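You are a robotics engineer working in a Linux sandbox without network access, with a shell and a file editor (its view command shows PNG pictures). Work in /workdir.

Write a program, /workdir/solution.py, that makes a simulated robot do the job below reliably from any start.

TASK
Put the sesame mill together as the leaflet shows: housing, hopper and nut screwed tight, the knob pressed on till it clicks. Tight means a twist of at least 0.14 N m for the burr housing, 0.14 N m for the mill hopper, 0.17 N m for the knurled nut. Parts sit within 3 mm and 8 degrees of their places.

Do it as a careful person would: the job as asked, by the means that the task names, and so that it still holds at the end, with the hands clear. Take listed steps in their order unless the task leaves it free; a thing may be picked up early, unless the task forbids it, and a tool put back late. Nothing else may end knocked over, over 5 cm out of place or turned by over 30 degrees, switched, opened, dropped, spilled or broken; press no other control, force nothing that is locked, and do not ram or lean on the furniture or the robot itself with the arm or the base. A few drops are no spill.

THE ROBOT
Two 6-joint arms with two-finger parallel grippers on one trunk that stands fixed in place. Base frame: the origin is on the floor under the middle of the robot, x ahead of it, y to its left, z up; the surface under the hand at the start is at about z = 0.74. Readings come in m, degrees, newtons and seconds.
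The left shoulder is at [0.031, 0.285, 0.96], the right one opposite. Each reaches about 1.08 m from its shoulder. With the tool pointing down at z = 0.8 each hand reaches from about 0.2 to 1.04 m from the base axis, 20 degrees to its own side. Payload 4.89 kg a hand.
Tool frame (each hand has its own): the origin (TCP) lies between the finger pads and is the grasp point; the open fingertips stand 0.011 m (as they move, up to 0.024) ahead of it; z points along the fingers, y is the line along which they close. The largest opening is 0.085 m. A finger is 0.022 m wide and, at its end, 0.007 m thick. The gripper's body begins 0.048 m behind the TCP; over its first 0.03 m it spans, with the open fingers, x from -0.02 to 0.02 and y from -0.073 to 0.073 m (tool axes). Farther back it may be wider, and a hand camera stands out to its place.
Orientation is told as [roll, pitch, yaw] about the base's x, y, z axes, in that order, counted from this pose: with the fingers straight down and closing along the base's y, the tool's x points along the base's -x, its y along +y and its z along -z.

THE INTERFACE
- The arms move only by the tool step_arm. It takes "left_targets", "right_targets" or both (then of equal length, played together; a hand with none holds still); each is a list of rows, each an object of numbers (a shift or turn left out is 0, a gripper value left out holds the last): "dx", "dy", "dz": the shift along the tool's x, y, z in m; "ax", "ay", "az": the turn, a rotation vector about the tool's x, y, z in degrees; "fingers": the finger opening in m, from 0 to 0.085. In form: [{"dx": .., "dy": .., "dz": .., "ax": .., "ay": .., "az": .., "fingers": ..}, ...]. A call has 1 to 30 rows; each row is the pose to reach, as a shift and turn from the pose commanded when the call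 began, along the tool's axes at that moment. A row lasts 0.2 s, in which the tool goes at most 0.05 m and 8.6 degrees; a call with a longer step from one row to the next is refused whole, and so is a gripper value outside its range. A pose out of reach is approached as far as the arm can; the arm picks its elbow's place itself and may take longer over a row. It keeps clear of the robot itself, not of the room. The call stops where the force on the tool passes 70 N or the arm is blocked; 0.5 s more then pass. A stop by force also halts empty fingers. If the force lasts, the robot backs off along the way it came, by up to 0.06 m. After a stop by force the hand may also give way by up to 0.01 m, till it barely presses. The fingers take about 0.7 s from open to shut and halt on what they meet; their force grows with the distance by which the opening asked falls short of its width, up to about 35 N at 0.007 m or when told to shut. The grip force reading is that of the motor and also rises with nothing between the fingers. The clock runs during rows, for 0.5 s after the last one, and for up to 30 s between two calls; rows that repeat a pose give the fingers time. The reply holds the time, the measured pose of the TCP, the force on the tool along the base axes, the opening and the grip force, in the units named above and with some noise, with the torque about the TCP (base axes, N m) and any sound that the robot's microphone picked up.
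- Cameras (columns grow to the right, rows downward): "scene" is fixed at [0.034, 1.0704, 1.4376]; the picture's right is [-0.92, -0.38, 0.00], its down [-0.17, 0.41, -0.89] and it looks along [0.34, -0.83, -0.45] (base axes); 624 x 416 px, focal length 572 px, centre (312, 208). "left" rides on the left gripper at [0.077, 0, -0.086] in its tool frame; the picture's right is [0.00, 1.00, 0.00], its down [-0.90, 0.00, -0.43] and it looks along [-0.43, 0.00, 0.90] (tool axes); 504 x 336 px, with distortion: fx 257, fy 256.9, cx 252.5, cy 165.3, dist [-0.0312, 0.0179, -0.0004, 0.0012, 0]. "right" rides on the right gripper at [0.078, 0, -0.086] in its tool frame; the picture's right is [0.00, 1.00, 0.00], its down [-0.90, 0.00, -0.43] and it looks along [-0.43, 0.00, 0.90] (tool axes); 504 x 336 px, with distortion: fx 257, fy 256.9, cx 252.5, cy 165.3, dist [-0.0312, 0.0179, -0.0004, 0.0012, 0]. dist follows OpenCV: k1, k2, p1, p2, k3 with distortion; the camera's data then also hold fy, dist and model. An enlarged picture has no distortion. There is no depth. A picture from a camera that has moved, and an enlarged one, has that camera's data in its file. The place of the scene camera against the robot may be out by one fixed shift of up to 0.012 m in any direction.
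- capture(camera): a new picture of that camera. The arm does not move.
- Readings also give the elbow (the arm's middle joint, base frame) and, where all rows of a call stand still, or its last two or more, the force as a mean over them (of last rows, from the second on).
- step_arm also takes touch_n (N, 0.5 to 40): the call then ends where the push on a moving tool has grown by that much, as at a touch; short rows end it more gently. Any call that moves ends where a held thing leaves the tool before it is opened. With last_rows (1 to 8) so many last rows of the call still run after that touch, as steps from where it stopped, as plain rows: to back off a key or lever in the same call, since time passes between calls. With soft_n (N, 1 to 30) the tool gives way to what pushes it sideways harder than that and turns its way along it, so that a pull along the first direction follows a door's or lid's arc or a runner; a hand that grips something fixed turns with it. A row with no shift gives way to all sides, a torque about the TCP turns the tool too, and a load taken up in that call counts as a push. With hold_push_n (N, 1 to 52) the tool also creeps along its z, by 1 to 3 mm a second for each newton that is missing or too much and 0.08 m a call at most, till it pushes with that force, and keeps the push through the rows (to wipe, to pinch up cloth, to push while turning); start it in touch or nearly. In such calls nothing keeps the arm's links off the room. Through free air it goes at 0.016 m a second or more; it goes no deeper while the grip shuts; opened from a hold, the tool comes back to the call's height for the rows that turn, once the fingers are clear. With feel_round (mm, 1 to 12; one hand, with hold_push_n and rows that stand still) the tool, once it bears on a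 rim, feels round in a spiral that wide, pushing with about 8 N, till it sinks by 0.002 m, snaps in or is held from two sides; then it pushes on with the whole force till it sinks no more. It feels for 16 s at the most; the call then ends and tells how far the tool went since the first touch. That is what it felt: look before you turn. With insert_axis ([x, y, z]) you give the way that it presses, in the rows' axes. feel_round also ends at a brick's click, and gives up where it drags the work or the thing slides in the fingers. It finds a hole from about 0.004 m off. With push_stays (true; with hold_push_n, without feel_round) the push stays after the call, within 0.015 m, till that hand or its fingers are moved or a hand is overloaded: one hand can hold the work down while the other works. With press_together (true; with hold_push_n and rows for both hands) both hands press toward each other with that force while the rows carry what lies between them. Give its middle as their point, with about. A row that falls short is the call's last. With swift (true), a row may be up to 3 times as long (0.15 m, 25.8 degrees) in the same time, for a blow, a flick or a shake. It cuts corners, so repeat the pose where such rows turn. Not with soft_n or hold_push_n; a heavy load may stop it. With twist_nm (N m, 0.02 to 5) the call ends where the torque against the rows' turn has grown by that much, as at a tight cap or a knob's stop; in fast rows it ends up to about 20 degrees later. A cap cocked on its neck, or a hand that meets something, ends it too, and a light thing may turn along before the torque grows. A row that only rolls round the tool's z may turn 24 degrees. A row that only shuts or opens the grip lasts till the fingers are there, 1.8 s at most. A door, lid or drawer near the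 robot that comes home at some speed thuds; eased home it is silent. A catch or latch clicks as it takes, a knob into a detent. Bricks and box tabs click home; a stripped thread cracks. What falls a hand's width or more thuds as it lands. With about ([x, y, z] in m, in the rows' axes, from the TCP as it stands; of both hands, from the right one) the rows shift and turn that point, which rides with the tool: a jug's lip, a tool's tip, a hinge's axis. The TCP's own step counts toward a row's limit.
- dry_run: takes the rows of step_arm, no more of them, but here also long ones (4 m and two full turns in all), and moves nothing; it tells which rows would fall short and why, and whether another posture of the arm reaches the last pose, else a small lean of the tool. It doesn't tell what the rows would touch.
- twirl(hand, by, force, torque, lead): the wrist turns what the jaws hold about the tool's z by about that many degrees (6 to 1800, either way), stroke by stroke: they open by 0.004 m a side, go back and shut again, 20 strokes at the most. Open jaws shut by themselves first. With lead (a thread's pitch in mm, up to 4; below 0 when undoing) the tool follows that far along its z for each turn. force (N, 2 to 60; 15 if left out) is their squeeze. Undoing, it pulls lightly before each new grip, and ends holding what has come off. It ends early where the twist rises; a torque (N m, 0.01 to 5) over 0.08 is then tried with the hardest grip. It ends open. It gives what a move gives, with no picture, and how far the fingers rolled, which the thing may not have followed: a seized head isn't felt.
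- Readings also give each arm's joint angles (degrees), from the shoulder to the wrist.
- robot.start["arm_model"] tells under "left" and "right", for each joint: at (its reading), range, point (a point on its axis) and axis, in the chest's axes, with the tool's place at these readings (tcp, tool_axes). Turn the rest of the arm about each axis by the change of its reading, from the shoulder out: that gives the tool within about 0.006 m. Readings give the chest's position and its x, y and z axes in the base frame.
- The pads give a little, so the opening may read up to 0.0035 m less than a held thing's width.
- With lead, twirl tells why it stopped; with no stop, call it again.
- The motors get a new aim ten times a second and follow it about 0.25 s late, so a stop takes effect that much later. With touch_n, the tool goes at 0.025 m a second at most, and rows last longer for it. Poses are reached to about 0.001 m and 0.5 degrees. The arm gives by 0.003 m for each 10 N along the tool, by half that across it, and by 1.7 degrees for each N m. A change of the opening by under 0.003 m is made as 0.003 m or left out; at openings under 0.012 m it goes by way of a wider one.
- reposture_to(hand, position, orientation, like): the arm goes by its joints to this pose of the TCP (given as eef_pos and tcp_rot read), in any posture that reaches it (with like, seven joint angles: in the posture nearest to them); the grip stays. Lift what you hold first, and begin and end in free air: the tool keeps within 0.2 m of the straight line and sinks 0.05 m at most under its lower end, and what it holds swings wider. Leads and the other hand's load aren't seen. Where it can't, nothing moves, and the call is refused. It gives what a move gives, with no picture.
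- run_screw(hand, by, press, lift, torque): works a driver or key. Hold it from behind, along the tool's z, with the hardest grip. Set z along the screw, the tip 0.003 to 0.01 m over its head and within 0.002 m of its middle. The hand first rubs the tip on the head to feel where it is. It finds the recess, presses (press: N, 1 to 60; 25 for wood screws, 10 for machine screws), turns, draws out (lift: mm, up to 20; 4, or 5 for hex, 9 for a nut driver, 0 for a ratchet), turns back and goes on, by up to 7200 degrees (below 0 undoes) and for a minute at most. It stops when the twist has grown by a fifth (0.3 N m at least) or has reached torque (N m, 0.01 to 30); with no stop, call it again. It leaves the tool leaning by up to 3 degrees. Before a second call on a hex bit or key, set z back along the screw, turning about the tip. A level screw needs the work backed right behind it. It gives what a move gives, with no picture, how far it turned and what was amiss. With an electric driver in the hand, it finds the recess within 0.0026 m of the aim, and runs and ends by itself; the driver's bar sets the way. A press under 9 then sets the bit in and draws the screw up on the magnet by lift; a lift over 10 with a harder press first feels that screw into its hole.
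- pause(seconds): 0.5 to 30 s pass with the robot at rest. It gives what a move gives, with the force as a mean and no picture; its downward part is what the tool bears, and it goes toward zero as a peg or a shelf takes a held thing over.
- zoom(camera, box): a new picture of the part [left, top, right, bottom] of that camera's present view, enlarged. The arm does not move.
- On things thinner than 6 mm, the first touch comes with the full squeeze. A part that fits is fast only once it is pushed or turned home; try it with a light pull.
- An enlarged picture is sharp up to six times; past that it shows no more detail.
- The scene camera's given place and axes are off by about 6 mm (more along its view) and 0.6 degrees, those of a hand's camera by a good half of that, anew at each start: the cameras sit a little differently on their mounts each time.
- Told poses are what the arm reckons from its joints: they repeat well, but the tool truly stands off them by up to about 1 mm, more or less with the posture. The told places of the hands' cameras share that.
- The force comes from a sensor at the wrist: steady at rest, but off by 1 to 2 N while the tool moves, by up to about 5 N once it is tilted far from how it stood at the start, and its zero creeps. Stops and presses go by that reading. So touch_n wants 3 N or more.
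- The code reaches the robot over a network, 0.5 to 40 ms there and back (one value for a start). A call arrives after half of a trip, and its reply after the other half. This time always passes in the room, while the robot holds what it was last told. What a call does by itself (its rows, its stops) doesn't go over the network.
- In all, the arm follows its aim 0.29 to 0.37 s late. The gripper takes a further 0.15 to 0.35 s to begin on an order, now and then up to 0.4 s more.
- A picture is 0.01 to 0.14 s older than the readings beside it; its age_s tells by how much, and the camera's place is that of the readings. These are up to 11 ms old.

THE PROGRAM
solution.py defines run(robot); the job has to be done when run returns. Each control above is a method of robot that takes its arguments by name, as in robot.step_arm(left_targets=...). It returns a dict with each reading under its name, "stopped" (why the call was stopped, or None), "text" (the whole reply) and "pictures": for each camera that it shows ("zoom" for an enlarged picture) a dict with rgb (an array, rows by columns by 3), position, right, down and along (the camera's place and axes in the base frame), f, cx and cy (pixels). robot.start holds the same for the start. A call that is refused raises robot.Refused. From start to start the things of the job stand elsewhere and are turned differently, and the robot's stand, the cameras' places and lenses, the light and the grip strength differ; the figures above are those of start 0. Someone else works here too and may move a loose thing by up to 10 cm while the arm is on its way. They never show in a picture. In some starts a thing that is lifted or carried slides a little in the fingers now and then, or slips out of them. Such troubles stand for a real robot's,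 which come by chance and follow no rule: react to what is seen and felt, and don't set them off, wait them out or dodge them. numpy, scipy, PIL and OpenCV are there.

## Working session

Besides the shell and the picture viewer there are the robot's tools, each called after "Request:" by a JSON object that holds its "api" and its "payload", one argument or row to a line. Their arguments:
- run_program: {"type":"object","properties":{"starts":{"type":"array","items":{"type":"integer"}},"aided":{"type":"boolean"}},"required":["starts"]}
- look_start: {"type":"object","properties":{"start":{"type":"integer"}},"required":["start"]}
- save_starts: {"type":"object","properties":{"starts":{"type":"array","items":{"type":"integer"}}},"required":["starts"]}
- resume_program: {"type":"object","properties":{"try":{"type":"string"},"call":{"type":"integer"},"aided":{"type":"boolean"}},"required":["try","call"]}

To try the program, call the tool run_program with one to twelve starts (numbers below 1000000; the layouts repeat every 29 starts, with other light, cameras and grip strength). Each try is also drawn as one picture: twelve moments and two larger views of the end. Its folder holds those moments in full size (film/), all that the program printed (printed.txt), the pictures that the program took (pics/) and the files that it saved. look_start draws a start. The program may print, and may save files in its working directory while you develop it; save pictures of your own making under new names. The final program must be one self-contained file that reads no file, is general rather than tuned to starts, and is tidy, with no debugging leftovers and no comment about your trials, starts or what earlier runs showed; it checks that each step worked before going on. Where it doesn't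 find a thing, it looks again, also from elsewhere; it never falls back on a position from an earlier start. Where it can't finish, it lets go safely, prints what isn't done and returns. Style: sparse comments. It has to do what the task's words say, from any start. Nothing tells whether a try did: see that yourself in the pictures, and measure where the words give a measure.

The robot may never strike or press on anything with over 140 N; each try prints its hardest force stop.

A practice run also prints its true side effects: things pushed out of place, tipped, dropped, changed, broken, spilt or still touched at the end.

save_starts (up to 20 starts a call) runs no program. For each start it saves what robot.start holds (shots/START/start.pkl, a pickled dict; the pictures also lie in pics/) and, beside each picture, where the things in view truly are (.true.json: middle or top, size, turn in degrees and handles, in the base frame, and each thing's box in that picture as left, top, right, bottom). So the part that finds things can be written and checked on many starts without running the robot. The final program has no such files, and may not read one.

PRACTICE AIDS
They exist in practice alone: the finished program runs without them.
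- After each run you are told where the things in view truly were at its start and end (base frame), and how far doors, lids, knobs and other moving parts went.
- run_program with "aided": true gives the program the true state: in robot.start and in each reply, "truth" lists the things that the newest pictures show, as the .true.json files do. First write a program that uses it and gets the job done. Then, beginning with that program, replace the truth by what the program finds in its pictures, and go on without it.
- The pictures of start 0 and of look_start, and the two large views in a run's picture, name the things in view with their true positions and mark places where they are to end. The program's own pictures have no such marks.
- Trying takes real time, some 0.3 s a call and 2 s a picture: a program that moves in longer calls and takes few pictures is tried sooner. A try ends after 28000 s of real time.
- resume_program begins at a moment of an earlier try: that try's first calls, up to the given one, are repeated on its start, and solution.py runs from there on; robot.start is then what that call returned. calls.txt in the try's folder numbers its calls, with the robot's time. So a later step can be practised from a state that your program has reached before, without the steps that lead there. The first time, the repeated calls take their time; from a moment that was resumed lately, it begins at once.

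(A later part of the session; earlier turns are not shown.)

```bash
cd /workdir && sed -n 620,1090p /tmp/final.py
```

```text
            seen = np.uint8(shot.shows(self.cells[::4, ::4].reshape(-1, 3))).reshape(self.cells[::4, ::4].shape[:2])
            seen = cv2.resize(cv2.erode(seen, np.ones((3, 3), np.uint8)), self.cells.shape[1::-1]) > 0
            distance = np.linalg.norm(self.cells - shot.eye, axis=-1)
            seen &= distance < 0.7
            pixels = shot.project(self.cells)
            seen_tones = tone(sample(shot.smooth(1), pixels))
            plain = seen_tones[seen]
            greyness = plain @ [-0.5, -2, 2]
            shot.grey = np.median(plain[greyness >= np.percentile(greyness, 70)], 0)
            grain, spread = shot.grain(1), 0.009 * shot.f / (shot.eye[2] - table)
            corner = cv2.GaussianBlur(np.linalg.norm(grain, axis=2), (0, 0), spread)
            corner -= np.linalg.norm(cv2.GaussianBlur(grain, (0, 0), spread), axis=2)
            weights.append(seen / distance ** 4)
            tones.append(seen_tones - shot.grey)
            corners.append(np.log(sample(corner, pixels) + 0.02))
        weights = np.array(weights) / (np.sum(weights, 0) + 1e-9)
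        self.tones = np.float32((np.array(tones) * weights[..., None]).sum(0))
        self.corners = np.float32(np.exp((np.array(corners) * weights).sum(0)) * (weights.sum(0) > 0.5))

    def stamp(self, image, patches, yaws, allowed):
        """The level pose at which patches (x, y, half sizes, weight) sum up most of the image."""
        ticks = np.arange(-0.27, 0.271, CELL)
        around = np.stack(np.meshgrid(ticks, ticks, [0], indexing='ij'), -1)[:, :, 0]
        found = []
        for yaw in yaws:
            local = (around @ spin(UP, yaw))[..., :2]
            kernel = sum(weight * np.clip((half - abs(local - at)) / CELL + 0.5, 0, 1).prod(-1) for at, half, weight in patches)
            response = np.where(allowed, cv2.filter2D(image, -1, np.float32(kernel), borderType=cv2.BORDER_CONSTANT), -np.inf)
            found.append((response.max(), pose(CELLS.reshape(-1, 3)[response.argmax()], spin(UP, yaw))))
        return max(found, key=lambda f: f[0])[1]

    def board(self, side):
        wood = np.clip(self.tones[..., 1] - self.tones[..., 2], 0.05, 0.25)
        inner, edge, outer = (np.array(BOARD[:2]) + by for by in (-0.02, 0, 0.018))
        patches = [((0, 0), inner, -1), ((0, 0), edge, 2), ((0, 0), outer, -1)]
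        return self.stamp(wood, patches, np.arange(-45, 45, 1.5), side * CELLS[..., 1] > 0.1)

    def leaflet(self, cup):
        """The middle of the leaflet's lower edge."""
        blue = self.tones[..., 0] + self.tones[..., 2]
        step = np.clip(np.roll(blue, -3, 0) - np.roll(blue, 3, 0), 0.05, 0.3) - 0.05
        patches = [((0, 0), (0.005, 0.21), 2), ((0, 0), (0.005, 0.26), -1)]
        ahead = CELLS - cup
        behind_cup = (abs(ahead[..., 0] - 0.19) < 0.13) & (abs(ahead[..., 1]) < 0.25)
        return self.stamp(step, patches, np.arange(-24, 25, 1.5), behind_cup)

    def front_edge(self, x, y):
        """The x of the table's front edge, which runs along y between the robot's trunk and boards whose middle is there."""
        change = np.linalg.norm(np.roll(self.tones, 2, 0) - np.roll(self.tones, -2, 0), axis=2)
        lines, ticks = np.percentile(change[:, abs(CELLS[0, :, 1] - y) < 0.5], 35, axis=1), CELLS[:, 0, 0]
        return ticks[np.argmax(lines * (ticks > max(x - 0.26, 0.185)) * (ticks < x - 0.14))]

    def spots(self, allowed, most):
        """Places with edges in all directions, the clearest first."""
        smooth = cv2.GaussianBlur(self.corners, (0, 0), 0.005 / CELL)
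        peaks = (smooth >= cv2.dilate(smooth, np.ones((9, 9), np.uint8))) & (smooth > 0.12) & allowed
        return self.cells[peaks][np.argsort(-smooth[peaks])[:most]]

    def nearest(self, point, count=3):
        shots = [shot for shot in self.shots if shot.shows(point + np.outer([0, 0.03], UP)).all()]
        return sorted(shots, key=lambda shot: np.linalg.norm(shot.eye - point))[:count]


def likeness(name, T, shots):
    """How well the colour at that pose suits the part, up to 1."""
    shape, seen = SHAPES[name], [np.empty((0, 3))]
    for shot in shots:
        points = apply(T, shape.skin[~shape.hides(shape.skin, apply(inv(T), shot.eye))])
        seen.append(tone(sample(shot.smooth(1), shot.project(points[shot.shows(points)]))) - shot.grey)
    seen = np.vstack(seen)
    return np.exp(-(((np.median(seen, 0) - TONES[name]) / [1.0, 0.25, 0.5]) ** 2).sum()) if len(seen) else 0.0


# half sizes of the table; half sizes and height of a board
TABLE = 0.35, 0.585
BOARD = 0.14, 0.13, 0.009


class Solid:
    """A box, or with two half sizes a cylinder, round the origin of T."""

    def __init__(self, T, *half):
        self.back, self.half = inv(T), np.array(half)

    def distance(self, points):
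        q = apply(self.back, points)
        if len(self.half) == 2:
            q = np.c_[np.hypot(q[:, 0], q[:, 1]), q[:, 2]]
        q = abs(q) - self.half


def solids_of(name, T):
    shape = SHAPES[name]
    if name == 'cup':
        return [Solid(T @ pose((0, 0, 0.006)), 0.043, 0.006), Solid(T @ pose(shape.middle), 0.03, 0.023)]
    if name == 'shaft':
        return [Solid(T @ pose(shape.middle), 0.004, shape.height / 2), Solid(T @ pose((0, 0, 0.012)), 0.007, 0.002)]
    found = [Solid(T @ pose(shape.middle), shape.radius, shape.height / 2)]
    if name == 'ring':
        found.append(Solid(T @ pose(shape.middle), 0.0243, 0.003, 0.003))
    if name == 'crank':
        found += [Solid(T @ pose((0.04, 0, 0.002)), 0.034, 0.006, 0.002), Solid(T @ pose((PIN, 0, 0.01)), 0.003, 0.008)]
    return found


def hull(opening):
    """Balls (x, y, z, r) that fill out the gripper and its camera, in the tool's frame."""
    balls = []
    for low, high in [*finger_boxes(opening), [(-0.02, -0.04, -0.08), (0.02, 0.04, -0.048)]]:
        ticks = [np.linspace(a, b, int((b - a) / 0.009) + 2) for a, b in zip(low, high)]
        balls.append(np.stack(np.meshgrid(*ticks, [0]), -1).reshape(-1, 4))
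    body = [(0, 0, z, 0.04) for z in np.arange(-0.11, -0.24, -0.025)]
    return np.vstack(balls + body + [(0.08, 0, -0.096, 0.024), (0.055, 0, -0.115, 0.018)])


def points_of(name, T):
    """Points all over a part at pose T."""
    shape = SHAPES[name]
    axis = np.outer(np.linspace(0, 2, 12), shape.middle)
    return apply(T, np.vstack([shape.rims[::4, :3], shape.keys[::4, :3], shape.skin, axis]))


class Scene:
    """Where things are, and how to move among them."""

    def __init__(self, robot):
        self.hands = self.left, self.right = Hand(robot, 'left'), Hand(robot, 'right')
        self.table = 0.74
        self.parts = {}
        self.boards = []
        # till the table has been charted, anything as tall as the shaft may stand anywhere
        self.fixtures = [self.blanket(0.11)]

    def blanket(self, height):
        return Solid(pose((0, 0, self.table + height - 1)), 3, 3, 1)

    def floors(self):
        return [self.blanket(0)] + [Solid(pose((x, y, self.table), spin(UP, yaw)), *BOARD) for x, y, yaw in self.boards]

    def things(self, without=None):
        return self.fixtures + [solid for name, T in self.parts.items() if name != without for solid in solids_of(name, T)]

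    def gap(self, name, points, more=()):
        """How near these points of a part come to any other thing."""
        return min(solid.distance(points).min() for solid in [*self.things(name), *more])

    def levels(self, point, margin=0.0):
        """The heights of table and boards within margin of a point."""
        gap = min((np.max(abs(apply(board.back, point)[:2]) - BOARD[:2]) for board in self.floors()[1:]), default=1)
        return [self.table] * bool(gap >= -margin) + [self.table + BOARD[2]] * bool(gap < margin)

    def body(self, hand, opening=None):
        balls = hull(hand.opening if opening is None else opening)
        if hand.part:
            balls = np.vstack([balls, np.insert(points_of(hand.part, hand.held), 3, 0.002, 1)])
        return balls

    def room(self, hand, poses, balls, solids):
        """The least gap between the arm and the solids over these poses; below 0 where one is out of reach."""
        if min(hand.links.slack(T) for T in poses) < 2:
            return -1.0
        points, radii = [], []
        for T in poses:
            elbow, *wrist = hand.links.solve(T)[1]
            points += [apply(T, balls[:, :3]), wrist, np.linspace(elbow, wrist[0], 6)]
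            radii += [balls[:, 3], [0.085, 0.07, 0.06], [0.06] * 6]
        points, radii = np.vstack(points), np.concatenate(radii)
        return min((solid.distance(points) - radii).min() for solid in solids)

    def clear(self, hand, T):
        return self.room(hand, [T], self.body(hand), self.things() + [self.blanket(0.03)]) > 0.015

    def route(self, hand, A, B, opening=None):
        """The lowest clear way from A to B: up, across and down."""
        balls, solids = self.body(hand, opening), self.things() + [self.blanket(0.022 if hand.part else 0.047)]
        for height in np.arange(min(A[2, 3], B[2, 3]), self.table + 0.5, 0.015):
            a, b = hand.links.raised(A, height), hand.links.raised(B, height)
            if self.room(hand, [a, b], balls, solids) > 0.014:
                way = [hand.links.raised(T, height) for T in hand.links.arc(a, b)]
                if self.room(hand, way, balls, solids) > 0.014:
                    return [a] * 3 * (a is not A) + way + [b, B] * (b is not B)
        raise Failure(f'the {hand.name} arm finds no clear way')

    def travel(self, hand, B, opening=None):
        if opening is None and np.allclose(hand.aim, B, atol=0.001):
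            return
        stopped = hand.follow(self.route(hand, hand.aim, B, opening), opening, rest=2)
        if stopped or np.linalg.norm(hand.now[:3, 3] - B[:3, 3]) > 0.015:
            raise Failure(f'the {hand.name} arm did not arrive ({stopped or "out of reach"})')

    def park(self, hand):
        self.travel(hand, pose((0.42, hand.side * 0.55, self.table + 0.33), DOWN))

    def other(self, hand):
        return self.right if hand is self.left else self.left


# the tilts at which a loose part comes to rest, the small ones on a board's edge
TILTS = {
    'cup': (0,), 'housing': (0, 11, 22), 'shaft': (0,), 'cone': (0,), 'ring': (0, 12, 24), 'sleeve': (0, 90),
    'hopper': (0, 11, 22), 'lid': (0, 11, 22), 'crank': (0,), 'nut': (0,), 'knob': (0, 56, 83)}
# the further ones after a fall
FALLEN = {
    'housing': (90, 116, 180), 'shaft': (92,), 'cone': (99, 180), 'ring': (90, 180), 'hopper': (90, 180), 'lid': (90, 180),
    'crank': (-10, 8, 90, 184), 'nut': (90, 117, 180), 'knob': (125, 180)}

# how far ahead the rows of survey poses begin, and how far aside they run
SURVEYS = (0, 0.27), (0.06, 0.42), (0.03, 0.2)
# yaw, pitch, distance and angle above the picture's middle; the first six within reach are used
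CALIBRATION_VIEWS = (
    (0, 28, 0.25, 10), (0, 0, 0.2, 22), (-90, 0, 0.205, 0), (-90, 0, 0.2, 22), (90, 0, 0.205, 0), (90, 0, 0.2, 22),
    (0, 15, 0.2, 22), (45, 20, 0.22, 15), (-45, 20, 0.22, 15), (0, 10, 0.22, 0), (-60, 20, 0.24, 0), (60, 20, 0.24, 0))


def middle_of(name, T):
    return apply(T, SHAPES[name].middle)


def reversed_pose(name, T):
    return T @ pose(UP * SHAPES[name].height, DOWN)


def lies(T):
    return tilt_of(T) > 40


def on_edge(name, T):
    return name == 'crank' and 40 < tilt_of(T) <= 140


def best_of(scored):
    return max(scored, key=lambda entry: entry[0])


class Search(Scene):
    """Finding and measuring the parts with the hands' cameras."""

    def __init__(self, robot):
        super().__init__(robot)
        self.upset = set()
        self.front = None
        self.mistakes = []

    def calibrate(self, hand):
        """Learns from views of the cup's mouth how the camera sits on its mount; the first hand also gives the table's height."""
        cup = SHAPES['cup']
        mouth = loop(20.98, 46) * ([MM] * 3 + [1] * 3)
        seen = []
        self.park(self.other(hand))
        for yaw, pitch, distance, above in CALIBRATION_VIEWS:
            top = apply(self.parts['cup'], UP * cup.height)
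            view = hand.viewpoint(top, facing(yaw, pitch), distance, above)
            if len(seen) == 6 or not self.clear(hand, view):
                continue
            self.travel(hand, view)
            shot = hand.shoot(top, 0.04 if seen else 0.055)
            starts = (shifted(self.parts['cup'], unit(shot.eye - top) * nearer * MM) for nearer in range(-15, 16, 5))
            poses = (fit(cup, slide(cup, T, [shot], 0.022, 0.001)[1], [shot], [3, 3, 3, 0.5, 0.5, 1]) for T in starts)
            quality, T = best_of((match(cup, T, [shot]), T) for T in poses)
            if quality < 0.35:
                raise Failure('the cup is not where it was')
            if not seen:
                self.parts['cup'] = pose((*T[:2, 3], self.table))
            points = apply(T, mouth[:, :3])
            _, pixels, normals = shot.traced(points[shot.shows(points)], mouth[shot.shows(points), 3:])
            offsets, clear = shot.edge_offsets(pixels, normals, 2.5)
            seen.append((shot, (pixels + normals * offsets[:, None])[clear > 0.3]))

        def gaps(x):
            hand.misfit = x[:6] * MM
            found = [x[:6] * 0.03, [0.1 * (x[8] - top[2] / MM)]]
            for shot, pixels in seen:
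                shot.camera = hand.camera(shot.tool)
                found.append(np.linalg.norm(shot.on_level(pixels, x[8] * MM)[:, :2] / MM - x[6:8], axis=1) - 20.98)
            return np.concatenate(found)

        best = least_squares(gaps, np.r_[hand.misfit, top] / MM, loss='soft_l1', f_scale=0.15)
        if np.percentile(abs(gaps(best.x)), 90) > 0.6 or len(seen) < 4:
            hand.misfit = np.zeros(6)
            raise Failure(f'the views of the {hand.name} camera do not agree')
        foot = best.x[6:] * MM - UP * cup.height
        if self.other(hand).misfit.any():
            hand.sag = foot[2] - self.table
            hand.now, hand.aim = (shifted(T, -UP * hand.sag) for T in (hand.now, hand.aim))
        else:
            self.table = foot[2]
        self.parts['cup'] = pose((*foot[:2], self.table))

    def survey(self, ahead, aside):
        """Wide shots from high up, in rows that end well short of the wall behind the leaflet."""
        farthest = max(self.parts['cup'][0, 3] + 0.2 if 'cup' in self.parts else 0, 0.62)
        shots = []
        for hand in sorted(self.hands, key=lambda hand: hand.side * hand.aim[1, 3]):
            for x in np.arange(0.27 + ahead, min(farthest, 0.85), 0.14)[::-1 if hand.aim[0, 3] > 0.45 else 1]:
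                view = pose((x, hand.side * aside, self.table + 0.32), DOWN)
                if self.clear(hand, view):
                    self.travel(hand, view)
                    shots.append(hand.shoot())
        return Chart(shots, self.table)

    def furnish(self, chart):
        """Takes the boards, the middle of the table's front edge, the leaflet and the wall from the chart."""
        self.boards = [(*B[:2, 3], yaw_of(B)) for B in map(chart.board, (1, -1))]
        x, y, _ = np.transpose(self.boards)
        self.front = np.array([chart.front_edge(x.min(), y.mean()), y.mean()])
        edge = shifted(chart.leaflet(self.parts['cup'][:3, 3]), UP * self.table)
        self.fixtures = [Solid(edge @ pose(axes=posture(36, 0)) @ pose((0.1, 0, 0.165)), 0.1, 0.21, 0.165),
                         Solid(pose((edge[0, 3] + 1.27, 0, 1)), 1, 3, 3)]

    def on_table(self, points, margin=0.0):
        return (abs(points[..., :2] - self.front - [TABLE[0], 0]) < np.array(TABLE) - margin).all(-1)

    def searchable(self, chart):
        if not self.boards:
            return np.ones(chart.corners.shape, bool)
        leaflet = self.fixtures[0].distance(chart.cells.reshape(-1, 3) + UP * 0.05).reshape(chart.corners.shape) < 0.03
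        return self.on_table(chart.cells) & ~leaflet

    def tilts(self, name):
        return [TILTS[name]] + [(tilt,) for tilt in FALLEN.get(name, ()) if name in self.upset]

    def guesses(self, name, middle, tilts, rough=False):
        """Poses in which a loose part may rest with its middle over that point."""
        shape, found = SHAPES[name], []
        r, z = (shape.section - [0, shape.height / 2]).T
        for tilt in tilts:
            leaning = 0 < abs(tilt) < 60
            if leaning and rough:
                continue
            levels = [self.table] if leaning and name != 'crank' else self.levels(middle, 0 if rough else 0.03)
            step = 360 if tilt in (0, 180) else 6 if name == 'shaft' else 30 if tilt < 40 or rough and name != 'sleeve' else 15
            if name == 'shaft' and tilt == 0:
                levels = [level for level in levels if level > self.table]
            if name == 'crank':
                step, levels = 10 if rough else 5, [self.table + 0.019] * (tilt != 90) + levels * (not rough or name in self.upset)
            height = (r * np.sin(np.radians(tilt)) - z * np.cos(np.radians(tilt))).max()
            rolls = (-87, 87) if name == 'crank' and tilt == 90 else (0,)
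            found += [pose((*middle[:2], level + height), posture(tilt, heading) @ spin(UP, roll)) @ pose(-shape.middle)
                      for level, heading, roll in product(levels, range(0, 360, step), rolls)]
        return found

    def near(self, name, point):
        return [(SHAPES[other], T) for other, T in self.parts.items()
                if other != name and np.linalg.norm(T[:2, 3] - point[:2]) < 0.09]

    def candidates(self, name, shot, middle, radius, step, count):
        """The poses round a point that suit an enlarged picture best."""
        shape, keyed, others = SHAPES[name], name == 'crank', self.near(name, middle)
        found = []
        for tilts in self.tilts(name):
            tried = [slide(shape, T, [shot], radius, step, keyed, others) for T in self.guesses(name, middle, tilts)]
            tried.sort(key=lambda entry: -entry[0])
            found += [fit(shape, T, [shot], [3, 3, 3, 6, 6, 6], keyed, others) for _, T in tried[:count]]
        return found

    def resting(self, name, shots, middle):
        """The poses of a fallen part that suit two pictures at once, which the edge of its shadow misleads less."""
        if name not in self.upset or name == 'crank':
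            return []
        shape, others = SHAPES[name], self.near(name, middle)
        guesses = self.guesses(name, middle, sum(self.tilts(name), ()), True)
        tried = sorted((slide(shape, T, shots, 0.018, 0.001, others=others) for T in guesses), key=lambda entry: -entry[0])
        return [fit(shape, T, shots, [2, 2, 1, 2, 2, 6], False, others, (1, 0.6, 0.4, 0.3)) for _, T in tried[:3]]

    def taken(self, name, T):
        """Whether a known part is in the way of this pose."""
        points = points_of(name, T)
        return any(solid.distance(points).min() < -0.003 for other, at in self.parts.items() for solid in solids_of(other, at))

    def trust(self, name, T):
        """0 for a pose that the part cannot have; less than 1 for an unlikely one, and where it was looked for in vain."""
        middle = middle_of(name, T)
        if self.taken(name, T) or self.boards and not self.on_table(middle, -0.005):
            return 0.0
        misses = sum(name == other and np.linalg.norm(middle - place) < 0.015 for other, place in self.mistakes)
        return 0.85 ** (misses + 1.5 * on_edge(name, T))

    def leads(self, chart, names):
        """Likely poses of the parts in the wide shots, the likeliest first."""
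        found = []
        for spot in chart.spots(self.searchable(chart), 60):
            shots = chart.nearest(spot)
            for name in names * bool(shots):
                shape = SHAPES[name]
                radius = max(0.014 + 0.7 * shape.radius, 0.02)
                poses = self.guesses(name, spot, sum(self.tilts(name), ()), True)
                # a lying shaft stands out by its collar
                poses = [T @ pose((0, 0, 0.04)) if name == 'shaft' and lies(T) else T for T in poses]
                tried = [slide(shape, T, shots, radius, 0.002, name == 'crank') for T in poses]
                found += [(value * likeness(name, T, shots), name, T) for value, T in sorted(tried, key=lambda t: -t[0])[:1]]
        return [lead for lead in sorted(found, key=lambda lead: -lead[0]) if lead[0] > 0.08]

    def glance(self, chart, point, names):
        """Enlarges a place from two survey poses; returns the merit and pose of each of the parts if it were there."""
        wide = chart.nearest(point)
        hand = self.left if wide[0].tool[1, 3] > 0 else self.right
        shots = []
        for view in [shot.tool for shot in chart.nearest(point, None) if shot.tool[1, 3] * hand.side > 0][:2]:
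            self.travel(hand, view)
            shots.append(hand.shoot(point, 0.07 if {'shaft', 'crank'} & set(names) else 0.05))
        found = []
        for name in names:
            shape, keyed, others = SHAPES[name], name == 'crank', self.near(name, point)
            starts = self.candidates(name, shots[0], point, 0.018, 0.0015, 3)
            poses = [fit(shape, T, shots, [3, 3, 5, 6, 6, 6], keyed, others) for T in starts] + self.resting(name, shots, point)
            merits = [match(shape, T, shots, keyed, others) * np.sqrt(likeness(name, T, wide)) * self.trust(name, T) for T in poses]
            found.append(best_of([(0, None), *zip(merits, poses)]))
        return found

    def assign(self, names, glances, least):
        """Gives each part the place that suits it, at most one part to a place; returns their merits."""
        merits = np.array([[merit for merit, _ in found] for found in glances])
        given = {}
        for name in names:
            self.parts.pop(name, None)
        for row, column in zip(*linear_sum_assignment(merits * (merits > least), maximize=True)):
            merit, T = glances[row][column]
            if merit > least:
                given[names[column]] = merit
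                self.parts[names[column]] = pose((*T[:2, 3], self.table)) if names[column] == 'cup' else T
        return given

    def find(self, names):
        """Searches the table for those of the parts whose places are not known, if need be again from elsewhere."""
        for attempt, least in enumerate((0.4, 0.37, 0.33)):
            missing = [name for name in names if name not in self.parts]
            if not missing:
                return
            chart = self.survey(*SURVEYS[(attempt + len(self.mistakes) // 2) % 3])
            if 'cup' in self.parts and not self.boards:
                self.furnish(chart)
            points, glances, unsure = [], [], missing
            for value, name, T in self.leads(chart, missing):
                if not unsure or len(points) > len(missing) + 8:
                    break
                point = middle_of(name, T)
                fresh = all(np.linalg.norm(point - before) > 0.012 for before in points) and self.trust(name, T)
                if fresh and (name in unsure or value > 0.45) and chart.nearest(point):
                    points.append(point)
                    glances.append(self.glance(chart, point, missing))
                    merits = self.assign(missing, glances, least)
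                    unsure = [name for name in missing if merits.get(name, 0) < 0.5]

    def view_from_above(self, hand, point, distance, above=18):
        views = (hand.viewpoint(point, facing(yaw * hand.side, pitch), distance + more, above)
                 for more in (0, 0.04, 0.1) for pitch in (0, 15, -15) for yaw in (0, 45, -45, 90, -90, 135, -135))
        for view in views:
            if self.clear(hand, view):
                return view
        raise Failure(f'the {hand.name} arm cannot look there')

    def measure(self, hand, name):
        """The pose of a part, from two sides of the place where it was last seen."""
        shape, before, keyed = SHAPES[name], self.parts[name], name == 'crank'
        middle, others = middle_of(name, before), self.near(name, before[:3, 3])
        top, tall = middle + UP * shape.height / 2 * abs(before[2, 2]), name == 'shaft' and not lies(before)
        self.travel(hand, self.view_from_above(hand, top, 0.165))
        shots = [hand.shoot(top, 0.024) if tall else hand.shoot(middle, 0.06 if keyed else shape.reach + 0.012)]
        poses = self.candidates(name, shots[0], middle, 0.012, 0.0008, 8)
        if not poses:
            raise Failure(f'the {name} is not where it was')
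        self.travel(hand, self.view_from_above(hand, middle, 0.19 + tall * shape.height / 2, -3))
        shots.append(hand.shoot(middle, 0.06 if keyed else shape.reach + 0.008))
        poses += [reversed_pose(name, T) for T in poses if 60 < tilt_of(T) < 120 and name not in ('sleeve', 'crank')][:4]
        poses = [fit(shape, T, shots, [3, 3, 5, 6, 6, 6], keyed, others) for T in poses + [before]]
        # where the two ends look alike, the part is taken to lie as before
        priors = [0.02 * T[:3, 2] @ before[:3, 2] - 0.03 * (tilt_of(T) > 140) for T in poses]
        T = best_of((match(shape, T, shots, keyed, others) + prior, T) for T, prior in zip(poses, priors))[1]
        if tilt_of(T) < 6.5:
            foot = middle_of(name, T) - shape.middle
```

```bash
cd /workdir && sed -n 1090,1460p /tmp/final.py
```

```text
            foot = middle_of(name, T) - shape.middle
            heights = [z for z in (foot[2], *self.levels(foot, 0.03)) if abs(z - foot[2]) < 0.005]
            starts = [pose((*foot[:2], z), spin(UP, yaw_of(T))) for z in heights]
            poses = [fit(shape, start, shots, [2, 2, 1, 0.01, 0.01, 1], keyed, others) for start in starts]
            T = max(poses, key=lambda T: match(shape, T, shots, keyed, others))
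        if shape.period:
            start = find_key(shape, T, shots, others)
            T = fit(shape, start, shots, [1, 1, 1, 0.01, 0.01, 3], True, others, (0.7, 0.4, 0.3), T[:3, :3])
        quality = [match(shape, T, [shot], True, others) for shot in shots]
        if min(quality) < 0.3 or np.mean(quality) < (0.36 if name in self.upset else 0.42):
            raise Failure(f'the {name} is not where it was')
        return T

    def locate(self, hand, name):
        try:
            self.parts[name] = self.measure(hand, name)
        except Failure:
            self.mistakes.append((name, middle_of(name, self.parts.pop(name))))
            raise


ORDER = ['housing', 'shaft', 'cone', 'ring', 'sleeve', 'hopper', 'lid', 'crank', 'nut', 'knob']
ON_SHAFT = 'cone', 'sleeve', 'lid', 'crank', 'nut'
ROUND, FLATS = range(0, 360, 15), range(0, 360, 60)
# width, height of the fingertips over the part's foot (mm), directions in which the jaws may close
GRIPS = {
    'cup': (59, 24, ROUND), 'housing': (58, 11, ROUND), 'shaft': (7, 72, FLATS), 'cone': (18, 15, FLATS),
    'ring': (40.8, 18, ROUND), 'sleeve': (15, 25, ROUND), 'hopper': (58, 30, ROUND), 'lid': (58, 8.5, ROUND),
    'crank': (19, 3, (90,)), 'nut': (24, 3.5, ROUND), 'knob': (24, 12, ROUND)}
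# height of each part's foot in the finished mill (mm)
SEATS = {
    'cup': 0, 'housing': 38.2, 'shaft': 39.2, 'cone': 53, 'ring': 52.4, 'sleeve': 77.8, 'hopper': 60.6, 'lid': 103.7,
    'crank': 123.4, 'nut': 135.2, 'knob': 127}
# pitch, and height over the seat at which the thread begins (mm)
THREADS = {'housing': (3, 4.6), 'hopper': (3, 4.6), 'nut': (1, 6.6)}
# how far short a part may seem to stop and still have entered (mm)
MARGINS = {'housing': 2.2, 'hopper': 2.2, 'nut': 2.6, 'shaft': 7, 'knob': 8}
# the part that a keyed part has to be turned to, and the angle between the ways it fits
MATES = {'cone': ('shaft', 60), 'crank': ('shaft', 60), 'ring': ('housing', 180)}
# the block, peg and rests on which parts are kept: middle in the part's frame, half sizes
STANDS = {
    'shaft': ((0, 0, 0.005), (0.018, 0.006)), 'cone': ((0, 0, 0.007), (0.004, 0.007)),
    'crank': ((0.034, 0, -0.005), (0.04, 0.019, 0.005))}
# for standing a part up: the hand's angle to the part's axis, and its roll
SLANTS = (58, 180), (54, 180), (50, 180), (25, 0), (30, 0), (35, 0)


def level_frame(T):
    """The pose of a lying part, turned about its axis till its x points down."""
    return pose(T[:3, 3], posture(tilt_of(T), np.degrees(np.arctan2(T[1, 2], T[0, 2]))))


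def width_of(name):
    return GRIPS[name][0] * MM


def span_of(name, T):
    """The most that may come between the jaws; a lying part is gripped wherever it can be."""
    return 2 * np.hypot(*points_of(name, np.eye(4))[:, :2].T).max() if lies(T) and name != 'crank' else width_of(name)


class Handling(Search):
    """Picking parts up and setting them down."""

    def __init__(self, robot):
        super().__init__(robot)
        self.origins = {}
        self.blocked = []

    def merit(self, hand, G, opening, name):
        """How freely the open hand comes in to a part; below 0 where it does not."""
        poses, balls = [G, backed(G, 0.02), backed(G, 0.05)], hull(opening)
        floor, side = (self.room(hand, poses, balls, solids) / MM for solids in (self.floors(), self.things(name)))
        tried = sum(np.linalg.norm(G[:3, 3] - B[:3, 3]) < 0.01 and abs(G[:3, 1] @ B[:3, 1]) > 0.8 for B in self.blocked)
        slack = min(hand.links.slack(T) for T in poses)
        ease = min(floor, side) if min(floor, side) < 0.5 else 2 * min(floor, 3) + min(side, 8) + min(slack, 20) / 5
        return ease - 12 * tried - 3 * np.clip(8 - slack, 0, 6)

    def grasps(self, name, slant=0):
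        _, height, directions = GRIPS[name]
        fingertips = self.parts[name] @ pose((0, 0, height * MM + 0.011 * abs(np.sin(np.radians(slant)))))
        return [backed(fingertips @ pose(axes=facing(direction - 90, slant)), tip(width_of(name))) for direction in directions]

    def choose(self, hand, name, grasps, fade=0.0):
        """Merit, pose and opening of the best grasp; each counts less than the one before by fade."""
        span = span_of(name, self.parts[name])
        costs = [angle(G[:3, 0], DOWN[:, 0]) / 180 + fade * k for k, G in enumerate(grasps)]
        return best_of((self.merit(hand, G, span + spare, name) * (0.9 + spare * 6) - cost, G, span + spare)
                       for G, cost in zip(grasps, costs) for spare in (0.018, 0.01))

    def depth(self, name, held, opening):
        """How far the hand backs off till its fingertips are clear of the part."""
        return tip(opening) - points_of(name, held)[:, 2].min() + 0.009

    def take(self, hand, name, G, opening):
        self.blocked.append(G)
        self.upset.add(name)
        above = backed(G, self.depth(name, inv(G) @ self.parts[name], opening))
        self.travel(hand, above, opening)
        hand.settle(above)
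        hand.follow([G], touch_n=4, rest=1)
        if np.linalg.norm(hand.now[:3, 3] - G[:3, 3]) < 0.002:
            hand.settle(G)
            hand.grip(0)
        if not width_of(name) - 0.003 < hand.opening < span_of(name, self.parts[name]) + 0.003:
            hand.grip(max(opening, hand.opening + 0.008))
            hand.follow([above], pace=0.5)
            raise Failure(f'the {name} was not gripped')
        self.blocked.pop()
        hand.part, hand.held, hand.width = name, inv(hand.now) @ self.parts.pop(name), hand.opening
        hand.follow([shifted(hand.aim, UP * 0.025)], pace=0.5, rest=1)

    def let_go(self, hand):
        hand.ease()
        name, hand.part = hand.part, None
        self.parts[name] = hand.load
        hand.grip(hand.width + 0.012)
        hand.aim = hand.now
        hand.follow([backed(hand.aim, self.depth(name, hand.held, hand.opening))], pace=0.5)

    def inspect(self, hand):
        """Whether the part shows in the fingers; measures how it sits there, as it may have slid down or swung round the grip."""
        shape, before = SHAPES[hand.part], hand.held
        shot = hand.shoot(middle_of(hand.part, hand.load), shape.reach + 0.008)
        axes, down = shot.tool[:3, :3], -shot.tool[2, :3] * [1, 0, 1]
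        grip = apply(inv(before), UP * (tip(hand.opening) - 0.006))
        lopsided = hand.part == 'crank' or angle(before[:3, 2], -UP) > 10
        slips = (shot.tool @ shifted(before @ pose(grip, spin(before[1, :3], swing)) @ pose(-grip), down * drop * MM)
                 for drop in (-3, 0, 2, 4, 7, 10) for swing in ((-8, 0, 8) if lopsided else (0,)))
        tried = sorted(slips, key=lambda T: -match(shape, T, [shot], True, blur=4))
        slack = [0.4, 0.5, 1, 0.5, 4 if lopsided else 0.5, 3]
        poses = [fit(shape, T, [shot], slack, True, frame=axes, pivot=grip) for T in tried[:6]]
        poses.append(fit(shape, shot.tool @ before, [shot], [0.06, 0.3, 0.06, 0.1, 0.1, 2], True, frame=axes))

        def merit(T):
            moved = (apply(inv(shot.tool) @ T, grip * lopsided) - apply(before, grip * lopsided)) / MM
            drop, swing = max(moved @ down, 0), angle(T[:3, 2] @ axes, before[:3, 2])
            return match(shape, T, [shot], True) - 0.01 * (drop + swing) - 0.04 * np.linalg.norm(moved - drop * down)

        T = max(poses, key=merit)
        quality = match(shape, T, [shot], True)
        if quality > 0.25:
            hand.held = inv(shot.tool) @ T
        return quality > 0.25

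    def set_down(self, hand, rest):
        """Lowers the held part to a resting pose and lets go."""
        self.travel(hand, shifted(rest @ inv(hand.held), UP * 0.02))
        self.inspect(hand)
        goal = rest @ inv(hand.held)
        hand.follow([shifted(goal, UP * 0.015)], rest=1)
        hand.follow([shifted(goal, -UP * 0.003)], touch_n=3)
        self.let_go(hand)

    def regrip(self, hand, foot, middle, yaw):
        """Takes a new grip at that yaw on the part whose foot is there, going by way of the middle yaw."""
        name = hand.part
        hand.ease()
        hand.grip(width_of(name) + 0.01)
        hand.aim = hand.now
        place = foot + UP * (GRIPS[name][1] * MM + tip(width_of(name)))
        hand.follow([pose(place, facing(a)) for a in np.linspace(middle + wrap(hand.yaw - middle), yaw, 3)], rest=1)
        hand.grip(0)
        hand.held = inv(hand.now) @ pose(foot)
        if abs(hand.opening - width_of(name)) > 0.004:
            raise Failure(f'the grip on the {name} was lost')

    def free_spots(self, hand, name):
        """Level places near a part, well inside the table, with room to take it from above; the nearest first."""
        radius, middle = SHAPES[name].radius, middle_of(name, self.parts[name])
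        spots = []
        for far in (0, 0.03, 0.06, 0.09, 0.13, 0.17):
            for spot in (middle + spin(UP, heading) @ [far, 0, 0] for heading in range(0, 360 if far else 1, 30)):
                levels = self.levels(spot, radius + 0.01)
                spot = np.r_[spot[:2], levels[0]]
                gap = self.gap(name, spot[None] + UP * 0.01) - radius
                inside = self.on_table(spot, 0.05 + radius)
                if len(levels) == 1 and hand.links.slack(pose(spot + UP * 0.03, DOWN)) > 6 and (inside or not far):
                    spots.append((far + 4 * max(0.03 - gap, 0) + 0.07 * (not inside), spot))
        return [spot for _, spot in sorted(spots, key=lambda entry: entry[0])]

    def rests_freely(self, name, T):
        points = points_of(name, T)
        return self.gap(name, points) > 0.015 and len({z for point in points[::25] for z in self.levels(point, 0.008)}) == 1

    def upright_places(self, hand, name):
        """Poses on its foot from which a part can be taken in the usual way."""
        places = [pose(spot, spin(UP, yaw)) for spot in self.free_spots(hand, name) for yaw in range(0, 360, 30)]
        if name != 'crank':
            return places[:48] * (name != 'shaft')
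        grasp = inv(self.parts[name]) @ self.grasps(name)[0]
        places = (T for T in places if self.rests_freely(name, T) and self.merit(hand, T @ grasp, 0.037, name) > 10)
        return list(islice(places, 150))

    def pushes(self, name):
        """Poses of the shut fingers behind a part, each with its stroke and with the room that the part then has."""
        T = self.parts[name]
        if on_edge(name, T):
            way = -unit(T[:3, 2] * [1, 1, 0])
            for turn in range(0, 360, 90):
                fingertips = pose(middle_of(name, T) + UP * 0.006 - way * 0.021, facing(yaw_of(T) + turn))
                yield backed(fingertips, tip(0)), way * 0.024, np.inf
        points = points_of(name, T)
        middle, floor = (points.min(0) + points.max(0)) / 2, points[:, 2].min()
        boards = self.floors()[1:] * bool(floor < self.table + 0.004)
        for heading, height in product(range(0, 360, 15), (0.003, 0.011)):
            way, across, _ = spin(UP, heading).T
            first, *gaps = (self.gap(name, points + way * far + UP * 0.002, boards) for far in (0, 0.01, 0.02, 0.035))
            met = points[(abs((points - middle) @ across) < 0.007) & (points[:, 2] > floor + height + 0.002)]
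            level = self.levels(middle + way * 0.035, 0.012) == self.levels(middle) and self.on_table(middle + way * 0.035, 0.05)
            if len(met) and level and min(gaps) >= min(first, 0.002):
                x, y, _ = middle + way * (((met - middle) @ way).min() - 0.015)
                for flip, lean in product((0, 180), (0, 25, -25, 45, -45)):
                    fingertips = pose((x, y, floor + height + abs(lean) * 0.12 * MM), spin(way, lean) @ facing(heading + flip))
                    yield backed(fingertips, tip(0)), way * 0.039, min(gaps[-1], 0.04) - height - abs(lean) * 0.2 * MM

    def nudge(self, hand, name):
        """Pushes a part that no grasp fits toward more room, or a crank that stands on its edge over on to its underside."""
        for start, stroke, _ in sorted(self.pushes(name), key=lambda push: -push[2]):
            if all(self.merit(hand, shifted(start, stroke * share), 0, name) > 6 for share in (0, 0.5, 1)):
                break
        else:
            raise Failure(f'the {name} cannot be reached')
        self.upset.add(name)
        self.travel(hand, backed(start, 0.05), 0)
        if not hand.follow([backed(start, 0.015), start], touch_n=4, rest=1):
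            hand.follow([shifted(start, stroke)], touch_n=5, rest=1)
            self.parts[name] = shifted(self.parts[name], (hand.now - start)[:3, 3] * [0.85, 0.85, 0])
        back = shifted(hand.aim, -0.1 * stroke)
        hand.follow([back, backed(back, 0.05), shifted(backed(back, 0.05), UP * 0.06)], pace=0.5)
        hand.grip(0.04)

    def side_grasps(self, name, frame, slant, flip):
        """Grasps that come in along the frame's x at that angle to the part's axis, and reach past it; the deepest first."""
        height, (sine, cosine) = SHAPES[name].height, posture(slant, 0)[[0, 2], 2]
        along = 0.011 * sine + max(height / 2 - 0.009, 0.011 if name == 'cone' else 0.0025)
        fingertips = pose((-0.011 * abs(cosine), 0, along if slant < 110 else height - along), facing(0, slant) @ spin(UP, flip))
        G = backed(fingertips, tip(span_of(name, frame)))
        return [frame @ shifted(G, (past * MM, 0, 0)) for past in (12, 9.5, 8, 6.5, 5, 4, 3, 2.3)]

    def plan(self, hand, name, frame, kinds, rests):
        """The best pair of a grasp and a resting pose for the frame: its merit, the grasp, the opening and the part's pose."""
        plans, T = [(-np.inf, None, None, None)], self.parts[name]
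        for ease, G, opening in (self.choose(hand, name, grasps, 0.5 * lies(T)) for grasps in kinds):
            for k, rest in enumerate(rests if ease > -6 else []):
                P = rest @ inv(frame) @ G
                merit = min(ease, self.merit(hand, P, span_of(name, T) + 0.012, name))
                plans.append((merit - angle(G[:3, 0], P[:3, 0]) / 200 - 1.5 * k / len(rests), G, opening, rest @ inv(frame) @ T))
        return best_of(plans)

    def relay(self, hand, name, merit, G, opening, rest):
        if merit < -2:
            return self.nudge(hand, name)
        self.origins[name] = rest
        self.take(hand, name, G, opening)
        self.set_down(hand, rest)

    def lying_places(self, hand, name):
        """Poses on its side from which a part can be stood up."""
        tilts = [tilt for tilt in TILTS[name] + FALLEN.get(name, ()) if 60 < tilt < 105]
        poses = (T for spot in self.free_spots(hand, name) for T in self.guesses(name, spot, tilts, True))
        grasps = ((T, self.side_grasps(name, T, *SLANTS[0])[-1]) for T in poses if self.rests_freely(name, T))
        return list(islice((T for T, G in grasps if self.merit(hand, G, span_of(name, T) + 0.018, name) > 12), 24))

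    def stand_up(self, hand, name):
        """Sets a part that lies or stands awkwardly on its foot in a free place; failing that, lays it where this can be done."""
        T, upright = self.parts[name], self.upright_places(hand, name)
        if not lies(T):
            kinds = [self.grasps(name, slant) for slant in (0, 15, -15, 30, -30)]
            # above its arm the crank's hub can be held from any side
            kinds += [[backed(kinds[0][0], 0.0025) @ pose(axes=spin(UP, turn)) for turn in ROUND]] * (name == 'crank')
            plan = self.plan(hand, name, T, kinds, upright)
        elif tilt_of(T) > 140:
            lying = self.lying_places(hand, name)[:12]
            frames = [T @ pose(axes=spin(UP, turn)) for turn in range(0, 360, 45)]
            slants = (130, 0), (140, 0), (130, 180)
            plan = best_of(self.plan(hand, name, F, [self.side_grasps(name, F, *s) for s in slants], lying) for F in frames)
        else:
            # the sleeve may stand on either end
            frames = [level_frame(T), level_frame(reversed_pose(name, T))][:1 + (name == 'sleeve')]
            plan = best_of(self.plan(hand, name, F, [self.side_grasps(name, F, *s) for s in SLANTS], upright) for F in frames)
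            if plan[0] < 0:
                kinds = [self.side_grasps(name, frames[0], tilt_of(T) + lean, flip) for lean in (0, 10, -20) for flip in (0, 180)]
                plan = best_of([plan, self.plan(hand, name, frames[0], kinds, self.lying_places(hand, name))])
        self.relay(hand, name, *plan)

    def turn_crank_over(self, hand):
        """Swings the crank over by its hub till the arm hangs down, then draws it back so that the table lifts the arm level."""
        T, places = self.parts['crank'], self.upright_places(hand, 'crank')
        steep, overturned = pose(UP * 0.018, posture(70, 0)), pose(UP * 0.0128, posture(184, 180))
        kinds = [self.side_grasps('crank', T, slant, flip)[1:4] for slant in (122, 128) for flip in (0, 180)]
        merit, G, opening, rest = self.plan(hand, 'crank', T, kinds, [F @ steep for F in places])
        if merit < 0:
            # it is first carried, as it lies, to where there is room for this
            grasp = self.side_grasps('crank', np.eye(4), 122, 0)[1]
            roomy = [F @ overturned for F in places if self.merit(hand, F @ overturned @ grasp, 0.037, 'crank') > 12
                     and any(self.merit(hand, turned(F, F[:3, 3], turn) @ steep @ grasp, 0.031, 'crank') > 10 for turn in (0, 180))]
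            kinds = [self.side_grasps('crank', T, slant, flip)[:4] for slant in (180, 155, 128) for flip in (0, 180)]
            return self.relay(hand, 'crank', *self.plan(hand, 'crank', T, kinds, roomy))
        level, end = rest @ inv(steep), rest @ inv(T) @ G
        way = [shifted(end, level[:3, :3] @ [x, 0, z] * MM) for x, z in ((62, 66), (58, 52), (36, 42), (16, 27), (0, 0))]
        self.take(hand, 'crank', G, opening)
        self.travel(hand, way[0])
        hand.follow(way[1:], pace=0.15, rest=1)
        hand.held = inv(hand.now) @ level
        self.let_go(hand)


class Job(Handling):
    """Putting the mill together on its cup."""

    def __init__(self, robot):
        super().__init__(robot)
        self.mill = ['cup']

    @property
    def axis(self):
        return self.parts['cup'][:3, 3]

    def seat(self, name, yaw=0.0):
        return pose(self.axis + UP * SEATS[name] * MM, spin(UP, yaw))

    def top(self):
        return self.table + max(SEATS[name] * MM + SHAPES[name].height for name in self.mill)

    def others(self, name):
        return [(SHAPES[other], self.parts[other]) for other in self.mill if other != name]

    def fetch(self, name):
        """Picks a part up so that it can be brought in upright; returns the hand."""
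        for _ in range(6):
            self.find([name])
            if name not in self.parts:
                raise Failure(f'the {name} was not found')
            side = -self.parts['crank'][1, 0] if name == 'nut' and not lies(self.parts[name]) else self.parts[name][1, 3]
            hand = self.left if side > 0 else self.right
            self.park(self.other(hand))
            loose = name == 'cup' or not self.over_place(name, self.parts[name])
            if loose:
                self.locate(hand, name)
                if name in STANDS and name not in self.origins:
                    self.fixtures.append(Solid(self.parts[name] @ pose(STANDS[name][0]), *STANDS[name][1]))
                self.origins[name] = self.parts[name]
            T, kinds = self.parts[name], [self.grasps(name)]
            # the shaft cannot be stood on the table, so it is brought in with the hand aslant
            if name == 'shaft' and lies(T):
                frames = [level_frame(T) @ pose(UP * along) for along in (0, 0.012, 0.025)]
                kinds = [self.side_grasps(name, frame, *slant) for frame in frames for slant in SLANTS]
            merit, G, opening = best_of(self.choose(hand, name, grasps, 2.1 * lies(T)) for grasps in kinds)
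            if name == 'shaft':
                ready = not lies(T) or self.merit(hand, G, opening, name) > 0
            else:
                ready = not lies(T) and (merit > 0 or not loose)
            if ready:
                self.take(hand, name, G, opening)
                return hand
            if on_edge(name, T):
                self.nudge(hand, name)
            elif name == 'crank' and lies(T):
                self.turn_crank_over(hand)
            else:
                self.stand_up(hand, name)
        raise Failure(f'the {name} does not stay upright')

    def shift_mill(self, by):
        for name in self.mill:
            self.parts[name] = shifted(self.parts[name], by * [1, 1, 0])

    def widest(self):
        return next(name for name in ('lid', 'hopper', 'housing', 'cup') if name in self.mill)
```

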